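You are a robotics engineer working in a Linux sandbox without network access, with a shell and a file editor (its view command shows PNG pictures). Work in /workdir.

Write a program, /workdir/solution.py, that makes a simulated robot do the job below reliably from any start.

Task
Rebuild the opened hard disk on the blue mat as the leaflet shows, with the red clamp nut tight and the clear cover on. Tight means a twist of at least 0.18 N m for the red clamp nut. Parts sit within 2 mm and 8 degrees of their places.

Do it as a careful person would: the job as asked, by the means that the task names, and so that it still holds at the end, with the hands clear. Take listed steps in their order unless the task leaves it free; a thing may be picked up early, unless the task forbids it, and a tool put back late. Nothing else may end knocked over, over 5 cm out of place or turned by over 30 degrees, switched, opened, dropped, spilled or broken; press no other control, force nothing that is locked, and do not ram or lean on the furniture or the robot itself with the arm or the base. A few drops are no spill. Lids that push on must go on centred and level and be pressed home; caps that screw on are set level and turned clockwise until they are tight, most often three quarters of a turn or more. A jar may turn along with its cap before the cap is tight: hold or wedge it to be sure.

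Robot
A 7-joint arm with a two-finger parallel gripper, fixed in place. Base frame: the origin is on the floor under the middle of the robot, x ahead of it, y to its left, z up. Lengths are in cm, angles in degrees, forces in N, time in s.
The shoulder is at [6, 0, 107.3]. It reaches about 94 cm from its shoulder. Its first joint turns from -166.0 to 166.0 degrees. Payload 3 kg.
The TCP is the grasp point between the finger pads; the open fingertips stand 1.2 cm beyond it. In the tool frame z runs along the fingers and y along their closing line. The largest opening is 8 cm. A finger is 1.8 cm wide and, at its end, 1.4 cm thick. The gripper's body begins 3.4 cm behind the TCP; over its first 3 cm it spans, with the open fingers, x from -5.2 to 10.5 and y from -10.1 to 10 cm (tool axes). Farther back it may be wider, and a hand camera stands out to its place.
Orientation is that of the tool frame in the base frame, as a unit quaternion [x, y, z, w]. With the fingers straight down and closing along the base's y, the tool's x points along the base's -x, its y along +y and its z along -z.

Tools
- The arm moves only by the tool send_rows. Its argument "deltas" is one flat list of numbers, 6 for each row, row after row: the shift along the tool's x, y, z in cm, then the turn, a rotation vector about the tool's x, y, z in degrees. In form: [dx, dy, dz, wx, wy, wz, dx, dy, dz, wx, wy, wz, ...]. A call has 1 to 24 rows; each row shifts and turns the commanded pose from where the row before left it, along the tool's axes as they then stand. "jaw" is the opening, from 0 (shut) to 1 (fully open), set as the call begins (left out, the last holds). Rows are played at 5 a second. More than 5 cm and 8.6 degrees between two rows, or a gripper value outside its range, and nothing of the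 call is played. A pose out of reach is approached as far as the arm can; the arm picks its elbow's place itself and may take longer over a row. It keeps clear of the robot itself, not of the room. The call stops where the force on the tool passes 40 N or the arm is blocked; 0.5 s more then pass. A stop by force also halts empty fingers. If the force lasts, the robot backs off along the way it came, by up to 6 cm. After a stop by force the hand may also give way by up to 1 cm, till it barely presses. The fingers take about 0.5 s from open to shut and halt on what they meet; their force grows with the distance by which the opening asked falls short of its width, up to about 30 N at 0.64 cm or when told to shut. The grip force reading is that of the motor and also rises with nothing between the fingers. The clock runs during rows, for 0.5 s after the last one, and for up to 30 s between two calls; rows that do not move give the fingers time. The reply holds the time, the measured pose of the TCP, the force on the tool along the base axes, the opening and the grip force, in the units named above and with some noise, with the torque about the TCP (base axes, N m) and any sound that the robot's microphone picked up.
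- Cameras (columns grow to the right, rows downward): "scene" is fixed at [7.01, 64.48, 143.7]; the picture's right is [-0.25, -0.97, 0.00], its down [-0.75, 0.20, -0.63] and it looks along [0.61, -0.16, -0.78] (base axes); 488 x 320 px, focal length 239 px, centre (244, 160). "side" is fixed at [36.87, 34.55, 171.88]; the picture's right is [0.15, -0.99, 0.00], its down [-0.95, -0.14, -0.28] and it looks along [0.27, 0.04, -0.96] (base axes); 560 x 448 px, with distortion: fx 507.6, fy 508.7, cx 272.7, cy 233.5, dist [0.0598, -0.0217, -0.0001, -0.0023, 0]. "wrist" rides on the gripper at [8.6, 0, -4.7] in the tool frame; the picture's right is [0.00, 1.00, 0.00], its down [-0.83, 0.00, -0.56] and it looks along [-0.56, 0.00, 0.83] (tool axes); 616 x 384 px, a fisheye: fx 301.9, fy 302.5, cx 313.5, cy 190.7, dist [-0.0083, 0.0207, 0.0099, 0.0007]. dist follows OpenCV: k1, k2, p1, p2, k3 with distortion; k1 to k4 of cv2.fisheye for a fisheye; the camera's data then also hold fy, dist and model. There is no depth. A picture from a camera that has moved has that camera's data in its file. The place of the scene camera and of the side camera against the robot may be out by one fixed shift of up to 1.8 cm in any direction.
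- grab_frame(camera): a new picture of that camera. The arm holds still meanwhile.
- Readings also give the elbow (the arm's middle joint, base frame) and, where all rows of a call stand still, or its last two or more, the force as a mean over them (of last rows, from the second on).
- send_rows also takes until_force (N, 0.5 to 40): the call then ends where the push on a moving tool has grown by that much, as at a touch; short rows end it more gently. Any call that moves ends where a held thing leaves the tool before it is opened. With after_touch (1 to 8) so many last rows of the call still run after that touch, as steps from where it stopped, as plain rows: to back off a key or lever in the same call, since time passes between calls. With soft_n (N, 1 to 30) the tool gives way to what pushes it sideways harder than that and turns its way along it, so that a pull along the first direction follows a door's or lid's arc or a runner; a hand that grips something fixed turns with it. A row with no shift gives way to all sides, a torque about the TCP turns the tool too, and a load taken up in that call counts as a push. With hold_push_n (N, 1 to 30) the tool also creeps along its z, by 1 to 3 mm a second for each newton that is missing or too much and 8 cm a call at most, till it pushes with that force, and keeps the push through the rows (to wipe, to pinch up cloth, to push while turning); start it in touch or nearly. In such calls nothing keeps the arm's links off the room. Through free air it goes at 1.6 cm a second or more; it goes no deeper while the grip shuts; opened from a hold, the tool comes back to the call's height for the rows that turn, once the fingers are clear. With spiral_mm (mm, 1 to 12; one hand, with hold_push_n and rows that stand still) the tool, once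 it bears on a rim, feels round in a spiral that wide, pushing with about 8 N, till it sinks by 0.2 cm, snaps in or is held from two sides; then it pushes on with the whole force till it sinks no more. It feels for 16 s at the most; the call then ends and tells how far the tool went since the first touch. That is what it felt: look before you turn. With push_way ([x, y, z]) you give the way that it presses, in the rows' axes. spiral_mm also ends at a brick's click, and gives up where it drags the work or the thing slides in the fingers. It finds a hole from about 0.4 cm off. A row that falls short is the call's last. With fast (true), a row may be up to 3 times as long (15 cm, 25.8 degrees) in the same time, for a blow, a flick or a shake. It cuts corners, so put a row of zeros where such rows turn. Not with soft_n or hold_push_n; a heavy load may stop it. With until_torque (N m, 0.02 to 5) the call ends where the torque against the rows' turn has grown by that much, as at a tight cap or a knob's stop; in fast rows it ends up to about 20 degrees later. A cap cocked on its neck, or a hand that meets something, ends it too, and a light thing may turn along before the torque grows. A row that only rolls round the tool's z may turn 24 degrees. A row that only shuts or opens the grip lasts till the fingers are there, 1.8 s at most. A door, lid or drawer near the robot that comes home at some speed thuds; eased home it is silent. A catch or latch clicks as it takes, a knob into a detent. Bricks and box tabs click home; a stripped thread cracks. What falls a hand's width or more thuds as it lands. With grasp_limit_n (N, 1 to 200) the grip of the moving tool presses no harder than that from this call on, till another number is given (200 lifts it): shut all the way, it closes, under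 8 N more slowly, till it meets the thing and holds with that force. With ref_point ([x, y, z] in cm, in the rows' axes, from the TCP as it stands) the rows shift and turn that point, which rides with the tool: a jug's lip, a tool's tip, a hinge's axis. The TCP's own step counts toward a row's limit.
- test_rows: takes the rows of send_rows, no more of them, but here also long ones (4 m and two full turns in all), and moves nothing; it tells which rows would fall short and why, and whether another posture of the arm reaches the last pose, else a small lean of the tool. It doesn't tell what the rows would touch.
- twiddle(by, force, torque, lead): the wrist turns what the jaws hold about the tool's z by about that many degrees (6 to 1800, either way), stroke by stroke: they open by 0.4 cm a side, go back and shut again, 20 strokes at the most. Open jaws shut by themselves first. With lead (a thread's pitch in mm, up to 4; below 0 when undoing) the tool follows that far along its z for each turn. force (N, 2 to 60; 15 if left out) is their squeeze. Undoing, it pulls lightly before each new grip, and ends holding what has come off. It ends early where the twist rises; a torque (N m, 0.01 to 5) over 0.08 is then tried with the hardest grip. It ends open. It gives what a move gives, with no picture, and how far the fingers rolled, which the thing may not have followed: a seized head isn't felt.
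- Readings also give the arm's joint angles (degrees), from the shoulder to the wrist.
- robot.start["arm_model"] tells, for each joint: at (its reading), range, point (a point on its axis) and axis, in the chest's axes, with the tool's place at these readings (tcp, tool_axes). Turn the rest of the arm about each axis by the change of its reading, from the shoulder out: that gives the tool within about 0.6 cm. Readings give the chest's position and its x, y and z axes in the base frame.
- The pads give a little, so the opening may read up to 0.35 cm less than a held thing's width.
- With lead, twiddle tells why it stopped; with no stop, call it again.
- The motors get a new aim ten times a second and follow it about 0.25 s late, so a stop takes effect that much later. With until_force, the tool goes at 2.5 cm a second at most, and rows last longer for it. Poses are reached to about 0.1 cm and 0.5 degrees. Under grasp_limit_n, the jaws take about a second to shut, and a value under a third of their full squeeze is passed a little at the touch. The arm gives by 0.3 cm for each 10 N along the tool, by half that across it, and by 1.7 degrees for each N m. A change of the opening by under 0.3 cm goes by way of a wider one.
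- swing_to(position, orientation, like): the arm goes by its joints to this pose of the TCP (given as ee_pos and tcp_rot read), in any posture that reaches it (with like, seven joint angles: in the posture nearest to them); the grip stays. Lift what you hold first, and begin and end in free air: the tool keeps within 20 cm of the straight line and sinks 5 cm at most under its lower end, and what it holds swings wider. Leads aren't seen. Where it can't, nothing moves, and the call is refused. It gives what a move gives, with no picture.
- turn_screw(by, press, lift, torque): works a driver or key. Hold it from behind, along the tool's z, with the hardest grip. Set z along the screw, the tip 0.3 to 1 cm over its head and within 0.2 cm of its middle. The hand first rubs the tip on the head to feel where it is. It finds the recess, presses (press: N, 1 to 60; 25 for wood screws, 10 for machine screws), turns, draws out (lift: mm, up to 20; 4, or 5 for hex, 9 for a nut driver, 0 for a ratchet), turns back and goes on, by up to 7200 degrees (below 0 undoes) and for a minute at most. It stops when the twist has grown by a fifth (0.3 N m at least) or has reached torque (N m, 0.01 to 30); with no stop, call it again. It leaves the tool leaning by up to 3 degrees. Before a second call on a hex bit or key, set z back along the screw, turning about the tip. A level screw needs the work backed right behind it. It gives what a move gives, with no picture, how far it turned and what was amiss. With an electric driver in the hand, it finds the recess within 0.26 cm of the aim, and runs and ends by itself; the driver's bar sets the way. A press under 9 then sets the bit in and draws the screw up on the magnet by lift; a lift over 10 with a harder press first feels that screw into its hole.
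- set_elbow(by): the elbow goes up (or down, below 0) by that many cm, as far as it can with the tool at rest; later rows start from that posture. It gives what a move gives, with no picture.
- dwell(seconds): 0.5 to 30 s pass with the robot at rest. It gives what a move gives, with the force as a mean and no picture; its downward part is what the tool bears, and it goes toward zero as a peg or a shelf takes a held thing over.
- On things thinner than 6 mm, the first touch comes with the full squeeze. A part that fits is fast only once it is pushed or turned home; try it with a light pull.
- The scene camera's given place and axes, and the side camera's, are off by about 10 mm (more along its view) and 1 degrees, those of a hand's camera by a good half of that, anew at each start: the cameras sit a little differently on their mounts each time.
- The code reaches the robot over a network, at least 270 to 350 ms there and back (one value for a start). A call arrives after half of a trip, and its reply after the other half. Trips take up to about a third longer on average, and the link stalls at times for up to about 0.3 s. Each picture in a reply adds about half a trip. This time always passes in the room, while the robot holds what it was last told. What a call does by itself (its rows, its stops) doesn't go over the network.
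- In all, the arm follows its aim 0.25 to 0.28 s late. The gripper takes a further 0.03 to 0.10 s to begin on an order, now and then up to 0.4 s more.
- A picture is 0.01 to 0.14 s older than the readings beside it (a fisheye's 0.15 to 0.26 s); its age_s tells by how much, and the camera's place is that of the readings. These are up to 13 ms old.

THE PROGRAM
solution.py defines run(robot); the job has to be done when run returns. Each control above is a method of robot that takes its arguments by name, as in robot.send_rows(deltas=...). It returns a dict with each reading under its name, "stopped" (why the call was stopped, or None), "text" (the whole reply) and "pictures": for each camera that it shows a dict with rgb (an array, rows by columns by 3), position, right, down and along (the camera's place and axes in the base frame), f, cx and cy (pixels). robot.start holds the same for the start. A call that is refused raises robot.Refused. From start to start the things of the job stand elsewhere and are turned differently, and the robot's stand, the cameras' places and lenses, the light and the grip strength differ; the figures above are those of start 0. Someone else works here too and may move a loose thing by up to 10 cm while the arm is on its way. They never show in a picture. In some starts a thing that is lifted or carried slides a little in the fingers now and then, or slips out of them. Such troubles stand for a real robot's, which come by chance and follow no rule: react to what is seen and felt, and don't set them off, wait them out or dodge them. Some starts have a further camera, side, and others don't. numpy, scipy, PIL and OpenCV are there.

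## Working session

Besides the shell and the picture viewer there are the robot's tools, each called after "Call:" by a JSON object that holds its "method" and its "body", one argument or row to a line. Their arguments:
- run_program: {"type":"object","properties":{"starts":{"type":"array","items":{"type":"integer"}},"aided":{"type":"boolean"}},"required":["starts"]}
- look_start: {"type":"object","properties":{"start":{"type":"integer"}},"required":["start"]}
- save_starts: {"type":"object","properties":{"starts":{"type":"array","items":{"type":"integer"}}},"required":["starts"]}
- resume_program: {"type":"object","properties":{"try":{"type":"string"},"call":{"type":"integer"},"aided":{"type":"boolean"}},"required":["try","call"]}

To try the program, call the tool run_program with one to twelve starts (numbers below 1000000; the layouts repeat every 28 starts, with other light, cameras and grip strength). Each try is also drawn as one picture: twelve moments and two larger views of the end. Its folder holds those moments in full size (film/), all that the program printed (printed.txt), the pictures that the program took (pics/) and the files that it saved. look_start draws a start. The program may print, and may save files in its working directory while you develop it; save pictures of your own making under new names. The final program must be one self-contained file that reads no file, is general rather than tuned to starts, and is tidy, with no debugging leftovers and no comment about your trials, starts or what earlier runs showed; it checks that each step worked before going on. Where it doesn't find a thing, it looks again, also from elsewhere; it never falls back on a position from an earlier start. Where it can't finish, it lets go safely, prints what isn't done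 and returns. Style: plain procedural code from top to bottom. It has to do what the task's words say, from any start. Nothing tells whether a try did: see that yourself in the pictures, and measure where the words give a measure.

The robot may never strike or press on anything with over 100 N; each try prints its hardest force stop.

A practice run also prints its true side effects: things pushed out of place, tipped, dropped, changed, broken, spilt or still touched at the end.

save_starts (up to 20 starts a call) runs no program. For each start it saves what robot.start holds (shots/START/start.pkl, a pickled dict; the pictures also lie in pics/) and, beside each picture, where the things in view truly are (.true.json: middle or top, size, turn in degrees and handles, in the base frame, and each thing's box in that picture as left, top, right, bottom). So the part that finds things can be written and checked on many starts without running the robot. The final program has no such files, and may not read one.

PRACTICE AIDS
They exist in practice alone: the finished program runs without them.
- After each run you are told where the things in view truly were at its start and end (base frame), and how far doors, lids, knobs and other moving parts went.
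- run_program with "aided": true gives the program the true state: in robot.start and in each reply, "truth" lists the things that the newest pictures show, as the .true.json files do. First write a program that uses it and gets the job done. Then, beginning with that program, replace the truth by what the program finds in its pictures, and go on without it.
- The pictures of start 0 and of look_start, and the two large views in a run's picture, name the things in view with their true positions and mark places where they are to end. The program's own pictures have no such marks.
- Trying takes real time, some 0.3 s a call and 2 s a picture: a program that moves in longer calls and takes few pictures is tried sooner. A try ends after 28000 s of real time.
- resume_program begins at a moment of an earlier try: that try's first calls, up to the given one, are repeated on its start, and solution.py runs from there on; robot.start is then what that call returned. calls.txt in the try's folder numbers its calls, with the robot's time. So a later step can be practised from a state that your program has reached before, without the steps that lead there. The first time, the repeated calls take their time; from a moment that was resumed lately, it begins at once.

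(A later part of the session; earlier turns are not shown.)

```bash
cd /workdir && sed -n 861,1240p solution.py
```

```text
    yaw += 180 * (heading(yaw + 90) @ (centre - SHOULDER) < 0)
    return dict(p=centre, R=turned(yaw * UP), yaw=yaw, size=(max(size), min(size)))


def find_boards(views):
    """A map of the mat with the distance to the nearest large thing that covers it."""
    mat = STATE["mat"]
    grid = plane(mat["p"] + 0.3 * UP, mat["yaw"], 80, 56, 0.2)
    covered = ~np.any([is_blue(sample(view["rgb"], project(view, grid))) for view in views], 0)
    covered &= (np.abs(on_mat(grid)[..., :2]) < np.array(mat["size"]) / 2 + 1).all(-1)
    boards = covered.astype(np.uint8)
    for operation, size in ((cv2.MORPH_OPEN, 5), (cv2.MORPH_CLOSE, 13), (cv2.MORPH_OPEN, 19)):
        boards = cv2.morphologyEx(boards, operation, cv2.getStructuringElement(cv2.MORPH_ELLIPSE, (size, size)))
    return 0.2 * cv2.distanceTransform(1 - cv2.dilate(boards, np.ones((3, 3))), cv2.DIST_L2, 5)


def find_drive(views):
    mat = STATE["mat"]
    space = evidence(views, mat["p"], mat["yaw"], 56, 40, mat["p"][2] + np.arange(-3, 6.1, 0.6), 0.3)
    return search(DRIVE, space, [turned(a * UP) for a in range(0, 360, 3)], mat["p"][2] + np.array([-3.1, 3.1]), 1)[0]


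def solve_camera(drive, views, distant):
    """Fit the drive's pose and the error of the camera's mount together; None if the pictures do not bear it out."""
    corners = np.c_[rectangle(12, 8), np.ones(4)]
    yaw, pairs = bearing(drive["R"][:, 0]), []
    for view in views:
        space = evidence([view], drive["p"], yaw, 25, 20, drive["p"][2] + np.arange(-2.8, 6.1, 0.35), 0.16)
        seen = search(DRIVE, space, [drive["R"]], drive["p"][2] + np.array([-2.9, 2.9]), 1)[0]
        seen = fit(DRIVE, seen["p"], seen["R"], [view], [1, 1, 1, 1, 1, 2], (9, 6, 4, 2.5, 1.5))
        if seen["support"] > 0.4:
            pairs.append((view, project(view, seen["p"] + corners @ seen["R"].T)))
    if len(pairs) < 5:
        return None

    def misfit(x):
        points = x[:3] + corners @ turned(x[3] * UP).T
        return np.concatenate([(project(mounted(view, x[4:]), points) - uv).ravel() for view, uv in pairs] + [x[4:]])

    x = least_squares(misfit, np.r_[drive["p"], yaw, np.zeros(6)], loss="soft_l1").x
    drive = fit(DRIVE, x[:3], turned(x[3] * UP), [mounted(view, x[4:]) for view in views + distant],
                [1, 1, 1, 0.001, 0.001, 2, 1, 1, 1, 1, 1, 1], (6, 4, 2.5, 1.5, 1.5))
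    return dict(drive, error=x[4:] + drive["change"][6:]) if drive["support"] > 0.55 else None


def calibrate(robot, views):
    """Look at the drive from all round, calibrate the camera and the readings on it; return it and the views."""
    drive = find_drive(views)
    close = look(robot, drive["p"] + UP, 4, 13)
    close += look(robot, drive["p"] + UP, 4, 17, -20, close)
    drive = solve_camera(drive, close, views)
    if drive is None:
        return None, views
    views = views + close
    rows = np.vstack([np.c_[np.eye(3), view["tool"][1]] for view in views])
    errors = np.concatenate([view["given"][0] - view["tool"][0] - view["tool"][1] @ MOUNT for view in views])
    STATE["bias"], offset = np.split(np.linalg.lstsq(rows, errors, rcond=None)[0], 2)
    turn = Rotation.from_matrix([view["tool"][1].T @ view["given"][1] for view in close]).mean().as_matrix()
    STATE["mount"] = MOUNT + offset, turn
    STATE["camera error"] = drive["error"]
    STATE["aim"] = STATE["aim"][0] + STATE["bias"], STATE["aim"][1]
    note(STATE["reply"])
    return drive, [mounted(view, drive["error"]) for view in views]


# ---------- The room that things take ----------

def middle_of(thing):
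    return thing["p"] + thing["R"][:, 2] * thing["model"]["height"] / 2


def outline_of(thing):
    return thing["p"] + thing["model"]["hull"] @ thing["R"].T


def over_drive(points, extent):
    return (np.abs((points - STATE["drive"]["p"]) @ STATE["drive"]["R"][:, :2]) < extent).all(1)


def is_in_drive(thing):
    return over_drive(outline_of(thing), (7.5, 5.3)).any()


def surroundings(thing):
    return [STATE["drive"]] + STATE["fitted"] + [other for other in STATE["loose"] if other is not thing]


def board_distance(points):
    cells = np.clip(np.round((on_mat(points)[:, :2] + (40, 28)) / 0.2).astype(int), 0, (400, 280))
    return STATE["boards"][cells[:, 1], cells[:, 0]]


def clearance(beside, over):
    """One measure for the room beside and over a lump; room over it counts for more."""
    outside = np.hypot(np.maximum(beside, 0), 2.5 * np.maximum(over, 0))
    return np.where(outside > 0, outside, np.maximum(beside, 2.5 * over))


def gaps(points, things):
    """The clearance of each point from the mat, the boards and these things; below 0 inside them."""
    height = points[:, 2] - STATE["mat"]["p"][2]
    gap = np.minimum(2.5 * height, clearance(board_distance(points), height - 0.6))
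    for thing in things:
        model, local = thing["model"], (points - thing["p"]) @ thing["R"]
        near = (np.linalg.norm(local[:, :2], axis=1) < model["radius"] + 0.5) & (local[:, 2] < model["height"] + 0.5)
        if near.any():
            x, y, z = np.moveaxis(local[near, None] - model["lumps"][:, :3], -1, 0)
            length, width, half_height, radius, yaw = model["lumps"][:, 3:].T
            cos, sin = np.cos(np.radians(yaw)), np.sin(np.radians(yaw))
            u, v = np.abs(x * cos + y * sin) - length + radius, np.abs(y * cos - x * sin) - width + radius
            beside = np.hypot(np.maximum(u, 0), np.maximum(v, 0)) + np.minimum(np.maximum(u, v), 0) - radius
            over = (z if thing["R"][2, 2] > 0.7 else np.abs(z)) - half_height
            gap[near] = np.minimum(gap[near], clearance(beside, over).min(1))
    return gap


# ---------- Finding the parts ----------

def posed(thing, R):
    """The thing turned about its middle."""
    return dict(thing, p=middle_of(thing) - R[:, 2] * thing["model"]["height"] / 2, R=R)


def refine(guess, views):
    """Fit a part near its guessed pose; it is taken to lie level unless the pictures show it leaning."""
    model = guess["model"]
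    spin = 4 if model["period"] else 0.001
    free = fit(model, guess["p"], guess["R"], views, [0.3, 0.3, 0.3, 6, 6, spin], (6, 4, 2.5, 1.5, 1.5))
    flat = posed(free, levelled(free["R"]))
    flat = fit(model, flat["p"], flat["R"], views, [0.3, 0.3, 0.3, 0.001, 0.001, spin], (4, 2.5, 1.5))
    slight = tilt_of(flat["R"] @ free["R"].T) < min(4, 10 / model["radius"])
    if not slight and flat["support"] < free["support"] - 0.06:
        return free
    return dict(flat, p=flat["p"] + np.clip(-on_mat(outline_of(flat))[:, 2].min(), 0, 0.2) * UP)


def measure(guess, views, thorough=False, span=1.2):
    """The best fit within span of a guess, among the poses near it and their look-alikes."""
    model, ground = guess["model"], STATE["mat"]["p"][2]
    foot = max(guess["p"][2] + lowest(model, guess["R"]) - ground, 0)
    size = 2 * (np.hypot(model["radius"], model["height"]) + span)
    top = foot + 1.2 + np.ptp(model["hull"] @ guess["R"][2]) + min(model["radius"] / 2, 1.6)
    space = evidence(views, middle_of(guess), 0, size, size, ground + np.arange(-0.4, top, 0.2), 0.12)
    levels = ground + np.array([max(foot - 1, -0.3), foot + 1])

    def best_of(turns):
        return refine(search(model, space, turns, levels, 1, size / 2 - span)[0], views)

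    spins = np.arange(-3, 4) * min(6, 18 / model["radius"]) if model["period"] else [0]
    slopes = leans(np.array([10, 20]) * min(1, 3.5 / model["radius"]), 8)
    turns = [slope @ turned(a * UP) @ guess["R"] for a in spins for slope in slopes]
    things = [best_of(turns)] + [best_of([R @ twin for R in turns]) for twin in model["twins"]]
    if thorough and max(map(quality, things)) < 0.6:
        things.append(best_of([turned((a + b) * UP) @ levelled(guess["R"]) for a in spins for b in (0, 28, -28)]))
        best = max(things, key=merit)
        things += [refine(posed(dict(best, p=best["p"] + lift * UP), slope @ levelled(best["R"])), views)
                   for slope in leans([13 * min(1, 3.5 / model["radius"])], 6) for lift in (0, 0.5, -0.5)]
    return max(things, key=merit)


def is_sure(thing, margin=1.0):
    """Whether a fit is good, and neither hangs in the air beside the mat nor is sunk in the drive or a board."""
    middle, outline = middle_of(thing), outline_of(thing)
    heights = on_mat(outline)[:, 2]
    afloat = heights.min() > 0.4 and (np.abs(on_mat(middle)[:2]) > np.array(STATE["mat"]["size"]) / 2).any()
    sunken = gaps(outline + 0.15 * UP, [STATE["drive"]]).min() < -0.4
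    if tilt_of(thing["R"]) > 45 and heights.min() < 0.25:
        sunken |= not board_distance(outline[heights < 0.25]).any()
    return quality(thing) > margin * thing["model"]["doubt"] and not afloat and not sunken


def is_new(thing, known):
    """Whether a thing lies beside or over every known one of its kind."""
    return all(np.linalg.norm((middle_of(thing) - middle_of(other))[:2]) > 0.5 * thing["model"]["radius"]
               or middle_of(thing)[2] - middle_of(other)[2] > 0.3 for other in known if other["model"] is thing["model"])


def admit(model, things, known, margin):
    """Add the best sure things to the known ones and tell whether all of this kind are known now."""
    for thing in sorted(things, key=merit, reverse=True):
        if sum(other["model"] is model for other in known) < model["count"] and is_sure(thing, margin) and is_new(thing, known):
            known.append(thing)
    return sum(other["model"] is model for other in known) >= model["count"]


def orientations(model):
    """The turns to search in, the likeliest first: upright, then leaning or upside down, then on a side."""
    yaws = [turned(yaw * UP) for yaw in np.arange(0, model["period"] or 1, min(12, 35 / model["radius"]))]
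    fallen = [yaw @ rest for yaw in yaws for rest in model["rests"]]
    return filter(None, [yaws, [R for R in fallen if abs(R[2, 2]) > 0.6], [R for R in fallen if abs(R[2, 2]) <= 0.6]])


def spot_parts(views, near=None):
    """Renew the list of loose parts: confirm the known ones and search for the others, all over the mat, round
    near, and where the mat was bare at first and no longer is."""
    mat = STATE["mat"]
    regions = [(mat["p"], mat["yaw"], 72, 46)] + [(near, mat["yaw"], 26, 26)] * (near is not None)
    spaces = [evidence(views, *region, mat["p"][2] + np.arange(-0.3, 4.7, 0.3), 0.2) for region in regions]
    bare = spaces[0]["channels"][BLUE, 2].copy()
    covered = STATE.setdefault("bare at first", bare) - bare > 110
    if covered.any():
        spaces.append(dict(spaces[0], mask=cv2.dilate(covered.astype(np.uint8), np.ones((5, 5)))))
    known = STATE["fitted"] + [thing for thing in (refine(old, views) for old in STATE["loose"]) if is_sure(thing)]
    for model in PARTS:
        things = []
        for turns in orientations(model):
            if admit(model, things, known, 1.4):
                break
            for space in spaces:
                guesses = search(model, space, turns, mat["p"][2] + np.array([-0.1, 3.7]), model["count"] + 4)
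                least = max(0.1, 0.6 * guesses[model["count"] - 1]["score"])
                things += [measure(guess, views) for guess in guesses if guess["score"] > least]
        admit(model, things, known, 1.0)
    STATE["loose"] = known[len(STATE["fitted"]):]


# ---------- Planning grips ----------

PITCHES = (0, 5, -5, 10, -10, 15, -15, 20, -20, 25, -25, 32, 38, 44)  # of the tool about its closing line
GAPS_LEFT = (0.0, 0.15, 0.3, 0.45)  # how far over its place a part may be let go where the fingers have no room
GRAZE = 100  # the cost of a pose in which the fingers may brush something
ROLLING_JAW = 4.0  # the opening that leaves the head stack room to roll over between the fingers


def strain(p, R, finger_points, things):
    """The cost of a tool pose: infinite if it is out of reach or the hand has no room, else how awkward it is."""
    if not reachable(p, R, 71.6):
        return np.inf
    body = p + BODY @ R.T - 0.3 * UP
    local = on_mat(body)
    among_pegs = (local[:, 2] < 2.4) & (board_distance(body) < 1) & ~over_drive(body, (10.5, 8))
    if leaflet_gap(body) < 0 or among_pegs.any():
        return np.inf
    room = gaps(np.vstack([body, p + finger_points @ R.T]), things)
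    if room[:len(body)].min() < 0.04 or room.min() < -0.4:
        return np.inf
    overhang = np.abs(local[local[:, 2] < 8, 0]).max(initial=0) - STATE["mat"]["size"][0] / 2 - 3
    stretch = np.linalg.norm(wrist_offset(p, R)) - 70.3
    yaw, lean = yaw_and_lean(p, R)
    roll, twist = abs(yaw - bearing(p - SHOULDER) - 45), np.linalg.norm(lean) - lean @ unit((p - SHOULDER)[:2])
    repeats = sum(np.exp(-np.linalg.norm(p - p1) / 2 - (1 - abs(R[:, 1] @ R1[:, 1])) * 12) for p1, R1 in STATE["failed"])
    comfort = max(overhang, 0) / 2 + 8 * max(stretch, 0) + roll / 300 + max(roll - 135, 0) / 15 + twist / 40 + 3 * repeats
    return comfort + 3 * max(1 - room.min() / 0.3, 0) + GRAZE * (room.min() < 0.04)


def alike(thing):
    """The poses that the part's symmetry makes the same as this one."""
    return [dict(thing, R=thing["R"] @ turned(a * UP)) for a in np.arange(0, 360, thing["model"]["period"] or 3.75)]


def tool_for(thing, grip):
    return thing["p"] + thing["R"] @ grip["p"], thing["R"] @ grip["R"]


def best_way(poses, grip, things, gaps_left=(0.0,)):
    """The cheapest way to hold a part with this grip at one of these poses."""
    best = dict(cost=np.inf)
    for play in (0.9, 0.55):
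        opening = min(grip["width"] + play, 8)
        finger_points = fingers(grip["width"], opening)
        for left in gaps_left:
            least = 6 * left + 10 * max(left - 0.45, 0) + (0.9 - play) / 2
            for pose in poses if least + 0.3 < best["cost"] else []:
                p, R = tool_for(pose, grip)
                cost = least + strain(p + left * UP, R, finger_points, things)
                if cost < best["cost"]:
                    best = dict(cost=cost, pose=pose, left=left, opening=opening)
    return best


def grips(thing, kinds, shifts=(0.0,)):
    """The grips of these kinds whose closing line is level as the thing lies, the cheapest first."""
    down, options = -levelled(thing["R"])[2], []
    for rank, (point, axis, width, depths, give) in enumerate(kinds):
        if abs(axis @ down) < 0.1:
            sides = (1, -1) if thing["model"]["period"] == 360 or abs(down[2]) < 0.5 else (1,)
            for side, pitch, shift, (choice, depth) in product(sides, PITCHES, shifts, enumerate(depths)):
                R = np.c_[np.cross(side * axis, down), side * axis, down] @ turned([0, pitch, 0])
                cost = abs(pitch) / 6 + choice + rank / 20 + 4 * abs(shift) + (6 + give if give else 0)
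                options.append(dict(cost=cost, p=point + R @ (shift, 0, depth - 1.2), R=R, width=width, give=give,
                                    shallow=depth < 0.08))
    return sorted(options, key=lambda grip: grip["cost"])


def plan_fitting(thing, seat):
    """The cheapest plan that takes a part straight to its seat, or None."""
    things, best = surroundings(thing), dict(cost=GRAZE)
    for grip in grips(thing, thing["model"]["grips"]) if tilt_of(thing["R"]) < 45 else []:
        if grip["cost"] < best["cost"]:
            pick = best_way(alike(thing), grip, things)
            if grip["cost"] + pick["cost"] < best["cost"]:
                place = best_way(alike(seat), grip, things, GAPS_LEFT + (0.6, 0.75) * (seat["depth"] > 1.5))
                cost = grip["cost"] + pick["cost"] + place["cost"]
                if cost < best["cost"]:
                    best = dict(cost=cost, grip=grip, pick=pick, place=place)
    return best if "grip" in best else None


def free_spots(thing, count):
    """Some spots on the bare mat, with room round them and in easy reach."""
    mat = STATE["mat"]
    spots = plane(mat["p"], mat["yaw"], *mat["size"], 1.0).reshape(-1, 3)
    room = np.minimum(board_distance(spots), (np.array(mat["size"]) / 2 - np.abs(on_mat(spots)[:, :2])).min(1))
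    for other in surroundings(thing)[1:]:
        room = np.minimum(room, np.linalg.norm((spots - other["p"])[:, :2], axis=1) - other["model"]["radius"])
    reach = np.linalg.norm((spots - SHOULDER)[:, :2], axis=1)
    appeal = np.minimum(room, 9) - np.maximum(np.abs(reach - 58) - 10, 0) / 2 - np.maximum(on_mat(spots)[:, 1] - 4, 0) / 2
    appeal -= np.linalg.norm(spots - STATE["drive"]["p"], axis=1) / 30
    appeal[room < min(thing["model"]["radius"] + 0.5, 6)] = -np.inf
    chosen = []
    while len(chosen) < count and appeal.max() > -np.inf:
        chosen.append(spots[appeal.argmax()])
        appeal[np.linalg.norm(spots - chosen[-1], axis=1) < 5] = -np.inf
    return chosen


def resting_poses(model, R, spots):
    """The poses, at every yaw, from which a part held in this orientation comes to rest on one of the spots."""
    landing = model["hull"].mean(0) - 0.8 * model["radius"] * UP * (tilt_of(R @ levelled(R).T) > 5)
    return [dict(model=model, p=spot - np.r_[(R1 @ landing)[:2], lowest(model, R1)], R=R1, depth=0.0)
            for spot in spots for R1 in (turned(a * UP) @ R for a in range(0, 360, 15))]


def handlings(thing, tumble):
    """Each cost, grip and orientation for setting a part down; to tumble is to tip it toward upright on the way."""
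    model, rest, options = thing["model"], levelled(thing["R"]), []
    angles = np.outer((1, -1), model["tumbles"] if rest[2, 2] < -0.5 else (70, 64)).ravel() if tumble else [0]
    for grip in grips(thing, model["grips"] + model["spare"], (0, 0.5, -0.5)):
        for angle in [] if tumble and grip["give"] else angles:
            R = turned(angle * rest @ grip["R"][:, 1]) @ rest
            drop = lowest(model, R) + 0.4 - ((grip["p"] + BODY @ grip["R"].T) @ R[2]).min()
            if drop < 1 and R[2, 2] > rest[2, 2] + 0.3 * tumble - 0.01:
                options.append((grip["cost"] / (1 + 2 * tumble) + 6 * max(drop, 0) - abs(angle) / 4, grip, R))
    return sorted(options, key=lambda option: option[0])


def plan_rolling(thing, things):
    """The arc along which one finger rolls the fallen head stack a quarter turn toward upright, or None."""
    mat, rest, best = STATE["mat"], levelled(thing["R"]), dict(cost=6)
    hub, finger_points = np.r_[middle_of(thing)[:2], mat["p"][2]], fingers(ROLLING_JAW, ROLLING_JAW)
    for back in (rest[:, 1], -rest[:, 1]) if rest[2, 2] < -0.5 else (rest[:, 2],):
        hinge, touch = np.cross(back, UP), 1.5 * back + 0.92 * UP
        arc = [touch + 0.7 * back] + [turned(angle * hinge) @ touch - angle / 140 * back for angle in range(0, 71, 10)]
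        arc = [hub + point + 1.2 * UP - (ROLLING_JAW / 2 + 0.9) * back for point in arc]
        swivel = turned(33 * rest[2, 2] * np.cross(rest[:, 0], back))  # upside down, it pivots on its tip
        pose = posed(dict(thing, p=thing["p"] - 2.2 * back), swivel @ turned(90 * hinge) @ rest)
        swept = np.vstack([outline_of(pose) + shift * back for shift in (-1, 0, 1, 2)])
        swept[:, 2] = hub[2] + 0.3
        if gaps(swept, things).min() > 0.2 and (np.abs(on_mat(swept)[:, :2]) < np.array(mat["size"]) / 2).all():
            for R in attitude(bearing(hinge)), attitude(bearing(-hinge)):
                cost = max(strain(p, R, finger_points, things) for p in arc[::2])
                if cost < best["cost"]:
                    best = dict(cost=cost, arc=arc, R=R, pose=pose)
    return best if "arc" in best else None


def plan_moving(thing, tumble, needed=None):
    """The cheapest plan that takes a part to a free spot on the mat, clear of the needed points, or None."""
    model, things, best = thing["model"], surroundings(thing), dict(cost=GRAZE / 2 if tumble else np.inf)
    spots = free_spots(thing, 3 if needed is None and not tumble else 12)
    poses = resting_poses(model, levelled(thing["R"]), spots)
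    poses = [pose for pose in poses
             if gaps(pose["p"] + model["edges"][:, 0] @ pose["R"].T + 0.3 * UP, things).min() > 0.3] or poses
    if needed is not None:
        poses = [pose for pose in poses if gaps(needed, [pose]).min() >= min(gaps(needed, []).min(), 0.5)] or poses
    if model is HEAD and tilt_of(thing["R"]) > 45:
        poses = [pose for pose in poses if plan_rolling(pose, things)] or poses
    elif not tumble and tilt_of(thing["R"]) > 45:
        later = [grip for _, grip, _ in handlings(thing, True)[:40]]
        poses = [pose for pose in poses if any(best_way(alike(pose), grip, things)["cost"] < 1.5 for grip in later)] or poses
    for cost, grip, R in handlings(thing, tumble):
        pick = best_way(alike(thing), grip, things) if cost + 1 < best["cost"] else None
        if pick and cost + pick["cost"] + 1 < best["cost"]:
            place = best_way(resting_poses(model, R, spots) if tumble else poses, grip, things, GAPS_LEFT + (0.7, 1.0))
            cost += pick["cost"] + place["cost"] - 6 * place.get("left", 0) * tumble
            if tumble:
                place["opening"] = min(grip["width"] + 2.5, 8)
            if cost < best["cost"]:
                best = dict(cost=cost, grip=grip, pick=pick, place=place)
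    return best if "grip" in best else None
```

```bash
cd /workdir && sed -n 1241,1605p solution.py
```

```text
def find_obstacle(thing, cost):
    """A loose neighbour without which the part is much easier to pick up, and the room that the hand then needs."""
    loose = STATE["loose"]
    for other in sorted(loose, key=lambda other: np.linalg.norm(other["p"] - thing["p"]))[1:4]:
        STATE["loose"] = [kept for kept in loose if kept is not other]
        freed = plan_moving(thing, False)
        STATE["loose"] = loose
        if freed and freed["cost"] < cost - GRAZE / 2 and plan_moving(other, False):
            p, R = tool_for(freed["pick"]["pose"], freed["grip"])
            return other, p + np.vstack([BODY, fingers(0, freed["pick"]["opening"])]) @ R.T
    return None, None


# ---------- Carrying a part ----------

def forget(thing):
    STATE["loose"] = [other for other in STATE["loose"] if other is not thing]


def expect(old, new):
    """Note where a part that was handled should be now, until it is looked at."""
    forget(old)
    STATE["loose"].append(dict(new, handled=True))


def is_holding(grip):
    return -0.5 - grip["give"] < STATE["reply"]["finger_gap"] - grip["width"] < 0.25


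def held_pose(grip):
    R = STATE["R"] @ grip["R"].T
    return STATE["p"] - R @ grip["p"], R


def imprint(model, p, R, view):
    """A model of a part's edges just as they show in the fingers, to compare with after it has been carried."""
    seen = fit(model, p, R, [view], [0.08, 0.05, 0.08, 0.5, 1.5, 0.5], (6, 3), STATE["R"])
    edges = visible_edges(model["edges"], seen["p"], seen["R"], view)
    uv, normal, weight, offset = edge_hits(edges, seen["p"], seen["R"], view, 2.5)
    points = p + edges[:, 0] @ R.T
    side = unit(np.cross(edges[:, 1], (view["at"] - points) @ R))
    rate = ((project(view, points + 0.01 * side @ R.T) - project(view, points)) * normal).sum(1) / 0.01
    edges[:, 0] += side * (((uv - project(view, points)) * normal).sum(1) / rate)[:, None]
    return dict(model, edges=edges[(weight > 0.4) & (offset < 2)])


def slid_grip(grip, view):
    """The grip as it is now, if the picture shows that the part has slid down in the fingers."""
    p, R = held_pose(grip)
    still = fit(grip["imprint"], p, R, [view], [0.02, 0.02, 0.03, 0.3, 0.3, 0.3], (2.5, 1.5))
    slid = max((fit(grip["imprint"], p - sag * UP, R, [view], [0.02, 0.02, 0.2, 0.3, 0.3, 0.3], (5, 3, 2, 1.5))
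                for sag in (0.15, 0.35, 0.55, 0.75)), key=lambda seen: seen["support"])
    if slid["support"] < still["support"] + 0.12:
        return grip
    return dict(grip, p=grip["p"] + R[2] * (p - slid["p"])[2])


def take(robot, thing, plan):
    """Check from just over a part that it is still there, grip it and lift it; return the true grip, or None."""
    model, grip, way = thing["model"], plan["grip"], plan["pick"]
    pose = way["pose"]
    p, R = tool_for(pose, grip)
    if not travel(robot, np.r_[p[:2], max(outline_of(thing)[:, 2].max() + 2.4, p[2] + 1.5)], R, jaw=way["opening"] / 8):
        STATE["failed"].append((p, R))
        return None
    seen = fit(model, pose["p"], pose["R"], [snap(robot)], [0.1, 0.1, 0.001, 0.001, 0.001, 1], (2.5, 1.5))
    if seen["surplus"] < 0 and quality(seen) < 0.3 * quality(thing):
        STATE["failed"].append((p, R))
        return None
    if move(robot, p + 0.25 * UP, R, step=0.5, until_force=6):
        settle(robot, p, R, 0.08)
        if grip["shallow"]:
            rise(robot, -0.25, 0.05, until_force=3)
    if np.linalg.norm(STATE["p"] - p) < 0.5:
        set_jaw(robot, 0)
        if is_holding(grip):
            view = snap_hand(robot)
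            grip = dict(grip, p=grip["p"] + grip["R"] @ ((STATE["p"] - p) @ R * (1, 0, 1)))
            grip["imprint"] = imprint(model, *held_pose(grip), view)
            if rise(robot, 1.2, 0.3, until_force=12, soft_n=2) and is_holding(grip):
                return grip
        set_jaw(robot, way["opening"])
    STATE["failed"].append((p, R))
    rise(robot, 2)
    return None


def bring(robot, way, grip):
    """Carry the held part to just over its place and tell whether the tool got there."""
    p, R = tool_for(way["pose"], grip)
    load = (way["pose"]["model"]["hull"] - grip["p"]) @ grip["R"]
    if travel(robot, p + (max(way["pose"]["depth"], way["left"]) + 1.3) * UP, R, load):
        return True
    if is_holding(grip):
        STATE["failed"].append((p, R))
        rise(robot, 2)
    return False


def slide_down(robot, height):
    """Go down gently, giving way sideways, until the tool is at this height or held up; return what is left."""
    for _ in range(5):
        before = STATE["p"]
        rise(robot, height - before[2], 0.1, until_force=6, soft_n=1)
        touched = "force" in (STATE["reply"]["stopped"] or "")
        if not touched or STATE["p"][2] < height + 0.2 or np.linalg.norm(STATE["p"] - before) < 0.03:
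            break
    return STATE["p"][2] - height


def lower(robot, p, R, grip, depth):
    """Lower the held part onto its pin or into its pocket, trying a little to each side if it stands on the rim."""
    if move(robot, p + (depth + 0.3) * UP, R, step=0.3, until_force=8):
        settle(robot, p + (depth + 0.3) * UP, R, 0.05)
    for x, y in ((0.15, 0), (-0.15, 0), (0, 0.15), (0, -0.15), (0.3, 0), (-0.3, 0), (0, 0)):
        if not is_holding(grip) or slide_down(robot, p[2]) < max(depth - 0.7, 0.2) or not depth:
            return True
        rise(robot, 0.25)
        settle(robot, np.r_[(p + R @ (x, y, 0))[:2], STATE["p"][2]], R, 0.04)
    slide_down(robot, p[2])
    return False


def put(robot, way, grip):
    """Set the held part down, press the cover home, let go and draw the hand back."""
    pose = way["pose"]
    depth = max(pose["depth"] - way["left"], 0)
    grip = slid_grip(grip, snap_hand(robot))
    p, R = tool_for(pose, grip)
    if lower(robot, p + way["left"] * UP, R, grip, depth) and pose["model"] is COVER and depth:
        rise(robot, -0.8, 0.1, until_force=11)
    set_jaw(robot, way["opening"])
    if pose["model"] is PLATTER:
        rise(robot, 0.6, 0.2, soft_n=1)
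        set_jaw(robot, 8)
    away = (depth + 1.5) * UP if tilt_of(-R) < 45 else 6 * unit(0.3 * UP - R[:, 2])
    move(robot, STATE["aim"][0] + away, step=0.5, soft_n=2)


def carry(robot, thing, plan):
    """Carry out a plan. The part goes back if its place is out of reach; if it falls, it is expected under the way."""
    grip = take(robot, thing, plan)
    if grip is None:
        return
    way = plan["place"]
    if not bring(robot, way, grip) and is_holding(grip):
        way = dict(plan["pick"], pose=dict(plan["pick"]["pose"], depth=1.0))
        bring(robot, way, grip)
    if is_holding(grip):
        put(robot, way, grip)
        expect(thing, way["pose"])
    else:
        back = (thing["p"] - STATE["p"])[:2]
        spot = STATE["p"][:2] + unit(back) * min(np.linalg.norm(back), 6)
        expect(thing, dict(thing, p=np.r_[spot, STATE["mat"]["p"][2] + 0.5 - lowest(thing["model"], thing["R"])]))


def roll_over(robot, thing, rolling):
    """Set a finger beside the fallen head stack and roll it over."""
    arc, R = rolling["arc"], rolling["R"]
    if travel(robot, arc[0] + 2.5 * UP, R, jaw=ROLLING_JAW / 8) and move(robot, arc[0], R, step=0.5, until_force=6):
        settle(robot, arc[0], R, 0.08)
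        follow(robot, [as_numbers(p, R) for p in arc[1:]], step=0.2, until_force=6)
        expect(thing, rolling["pose"])
    else:
        STATE["failed"].append((arc[0], R))
    rise(robot, 2)


# ---------- One step of the leaflet ----------

def in_drive(spot, height):
    return STATE["drive"]["p"] + STATE["drive"]["R"] @ np.r_[spot, height]


def seat_for(model, spot, foot, yaw, entry):
    return dict(model=model, p=in_drive(spot, foot), R=STATE["drive"]["R"] @ turned(yaw * UP), depth=entry - foot)


def sits_at(thing, seat):
    """Whether a part is seen on its seat; the nut may be anywhere along its thread."""
    model, shift = seat["model"], thing["p"] - seat["p"]
    turn = seat["R"].T @ thing["R"]
    return (np.linalg.norm(shift[:2]) < 0.17 and abs(shift[2]) < (0.36 if model is NUT else 0.17) and tilt_of(turn) < 4
            and (not model["period"] or abs(wrap(bearing(turn[:, 0]), model["period"])) < 6)
            and thing["support"] > (0.28 if model is COVER else 0.35) and thing["colour"] > 0.4)


def choose(model):
    """The loose part of this kind to go on with: one that was handled, else one in the drive, else the nearest."""
    def rank(thing):
        return not thing.get("handled"), not is_in_drive(thing), np.linalg.norm(thing["p"] - SHOULDER)

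    return min((thing for thing in STATE["loose"] if thing["model"] is model), key=rank, default=None)


def inspect(robot, guess, seat):
    """Look closely where a part should be; return it as measured, or None, and the views."""
    model, target = guess["model"], middle_of(guess)
    distance = 17 if model is COVER else 13.5
    views = look(robot, target, 2, distance)
    if not views:
        return None, views
    if np.linalg.norm(guess["p"] - seat["p"]) < 0.1:
        thing = refine(guess, views)
        if sits_at(thing, seat) and thing["support"] > 0.6:
            return thing, views
    views += look(robot, target, 1, distance, earlier=views)
    thing = measure(guess, views, True)
    if (model is RAMP or model is FILTER) and tilt_of(thing["R"]) > 45 and thing["colour"] > 0.7:
        views += look(robot, middle_of(thing), 4, distance, 20, apart=60)
        thing = measure(thing, views, True)
    return (thing if is_sure(thing) and is_new(thing, surroundings(guess)) else None), views


def locate(robot, guess, seat):
    """Measure a part where it is expected; if it is not there, search the mat again, each time from elsewhere."""
    near = middle_of(guess) if guess else None
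    for shift in (0, 3, -3, None):
        views = []
        if guess:
            thing, views = inspect(robot, guess, seat)
            forget(guess)
            if thing:
                STATE["loose"].append(dict(thing, handled=guess.get("handled")))
                return STATE["loose"][-1]
        if shift is not None:
            close = [] if near is None else look(robot, near, 3, 18 + shift, 8, apart=50)
            spot_parts(survey(robot, shift) + close + (views if shift else []), near)
            guess = choose(seat["model"])
    return None


def set_aside(robot, guess, seat, needed=None):
    """Move a part that is in the way to a free spot; False if it cannot be gripped."""
    seat = dict(seat, model=guess["model"])
    thing = locate(robot, guess, seat)
    if thing and np.linalg.norm(thing["p"] - guess["p"]) < 3:
        plan = plan_moving(thing, False, needed)
        if not plan:
            return False
        carry(robot, thing, plan)
        locate(robot, STATE["loose"][-1], seat)
    return True


def clear_drive(robot, seat):
    """Take out what lies in the drive before its turn and tell whether the drive is clear."""
    for _ in range(6):
        strays = [thing for thing in STATE["loose"] if thing["model"] is not seat["model"] and is_in_drive(thing)]
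        if not strays:
            return True
        if not set_aside(robot, strays[0], seat):
            break
    return False


def tighten(robot, nut):
    """Screw the nut down and tell whether the twist rose to the torque asked for."""
    p = np.r_[STATE["spindle"][:2], nut["p"][2] + 1.2]
    R = attitude(bearing(p - SHOULDER) + 45)
    travel(robot, p + 2.5 * UP, R, jaw=4 / 8)
    if not move(robot, p + 0.2 * UP, R, step=0.5, until_force=6):
        rise(robot, 2)
        return False
    settle(robot, p, R, 0.05)
    for torque in (0.3, 0.3, 0.24):
        reply = note(robot.twiddle(by=900, force=25, torque=torque, lead=2))
        STATE["aim"] = STATE["p"], STATE["R"]
        if "stopped:" in reply["text"]:
            break
    rise(robot, 2)
    return "rose to the torque" in reply["text"]


def fit_part(robot, seat):
    """Work on one part until it is seen on its seat, and the nut is also tight and seen to have gone down."""
    model, tight = seat["model"], False
    for _ in range(12):
        if not clear_drive(robot, seat):
            return False
        thing = locate(robot, choose(model), seat)
        if thing is None:
            return False
        if sits_at(thing, seat):
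            if model is not NUT or (tight and thing["p"][2] < seat["p"][2] - 0.17):
                forget(thing)
                STATE["fitted"].append(dict(seat, p=np.r_[seat["p"][:2], thing["p"][2]]) if model is NUT else seat)
                return True
            tight = tighten(robot, thing)
            expect(thing, seat)
            continue
        fallen = tilt_of(thing["R"]) > 45
        rolling = fallen and model is HEAD and plan_rolling(thing, surroundings(thing))
        if rolling:
            roll_over(robot, thing, rolling)
            continue
        tumbling = fallen and model["tumbles"] and plan_moving(thing, True)
        plan = tumbling or plan_fitting(thing, seat) or plan_moving(thing, False)
        cost = plan["cost"] if plan else np.inf
        obstacle, needed = find_obstacle(thing, cost) if cost > GRAZE else (None, None)
        if obstacle:
            set_aside(robot, obstacle, seat, needed)
        elif plan:
            carry(robot, thing, plan)
        else:
            break
    return False


# ---------- The job ----------

def find_workplace(robot):
    """Find the mat, the drive and the parts; tell whether the drive was found."""
    pictures = list(robot.start["pictures"].values())
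    for turn in (30, -60, 90, None):
        STATE["mat"] = find_mat([picture(raw) for raw in pictures], BENCH_HEIGHT)
        if STATE["mat"]:
            break
        if turn is None:
            return False
        move(robot, np.r_[STATE["p"][:2], BENCH_HEIGHT + 35])
        move(robot, SHOULDER + turned(turn * UP) @ (STATE["p"] - SHOULDER), turned(turn * UP) @ STATE["R"], still=2)
        pictures += [robot.grab_frame(camera=camera)["pictures"][camera] for camera in ("scene", "wrist")]
    for shift in (0, 3, -3):
        STATE["drive"], views = calibrate(robot, survey(robot, shift))
        if STATE["drive"]:
            height = STATE["drive"]["p"][2]
            STATE["spindle"] = in_drive(HUB, SPINDLE_TOP)
            STATE["mat"] = find_mat(views[:6], height) or dict(STATE["mat"], p=np.r_[STATE["mat"]["p"][:2], height])
            STATE["boards"] = find_boards(views)
            spot_parts(views)
            return True
    return False


def let_go(robot):
    """Set down whatever is still in the fingers and lift the hand clear."""
    STATE["aim"] = STATE["p"], STATE["R"]
    if STATE["reply"]["finger_gap"] > 0.5 and STATE["reply"]["grip_force"] > 8:
        rise(robot, STATE["mat"]["p"][2] - STATE["p"][2], until_force=4)
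        set_jaw(robot, min(STATE["reply"]["finger_gap"] + 1, 8))
    rise(robot, 10, 2)


def run(robot):
    STATE.clear()
    STATE.update({"bias": np.zeros(3), "camera error": np.zeros(6), "gain": np.ones(3, np.float32),
                  "loose": [], "fitted": [], "failed": []})
    note(robot.start)
    STATE["aim"] = STATE["p"], STATE["R"]
    try:
        if find_workplace(robot):
            for step in STEPS:
                if not fit_part(robot, seat_for(*step)):
                    break
        else:
            print("The drive on the blue mat was not found.")
    except Exception as error:
        print("The work was broken off:", repr(error))
    let_go(robot)
    left = [model["name"] for model, *_ in STEPS[len(STATE["fitted"]):]]
    print("Not fitted: " + ", ".join(left) if left else "All parts are fitted, the nut is tight and the cover is on.")
```

```bash
cd /workdir && cp solution.py tmp/final_046.py && rm -rf tmp/src_046 && cp -r src tmp/src_046
```

```text
(no output)
```

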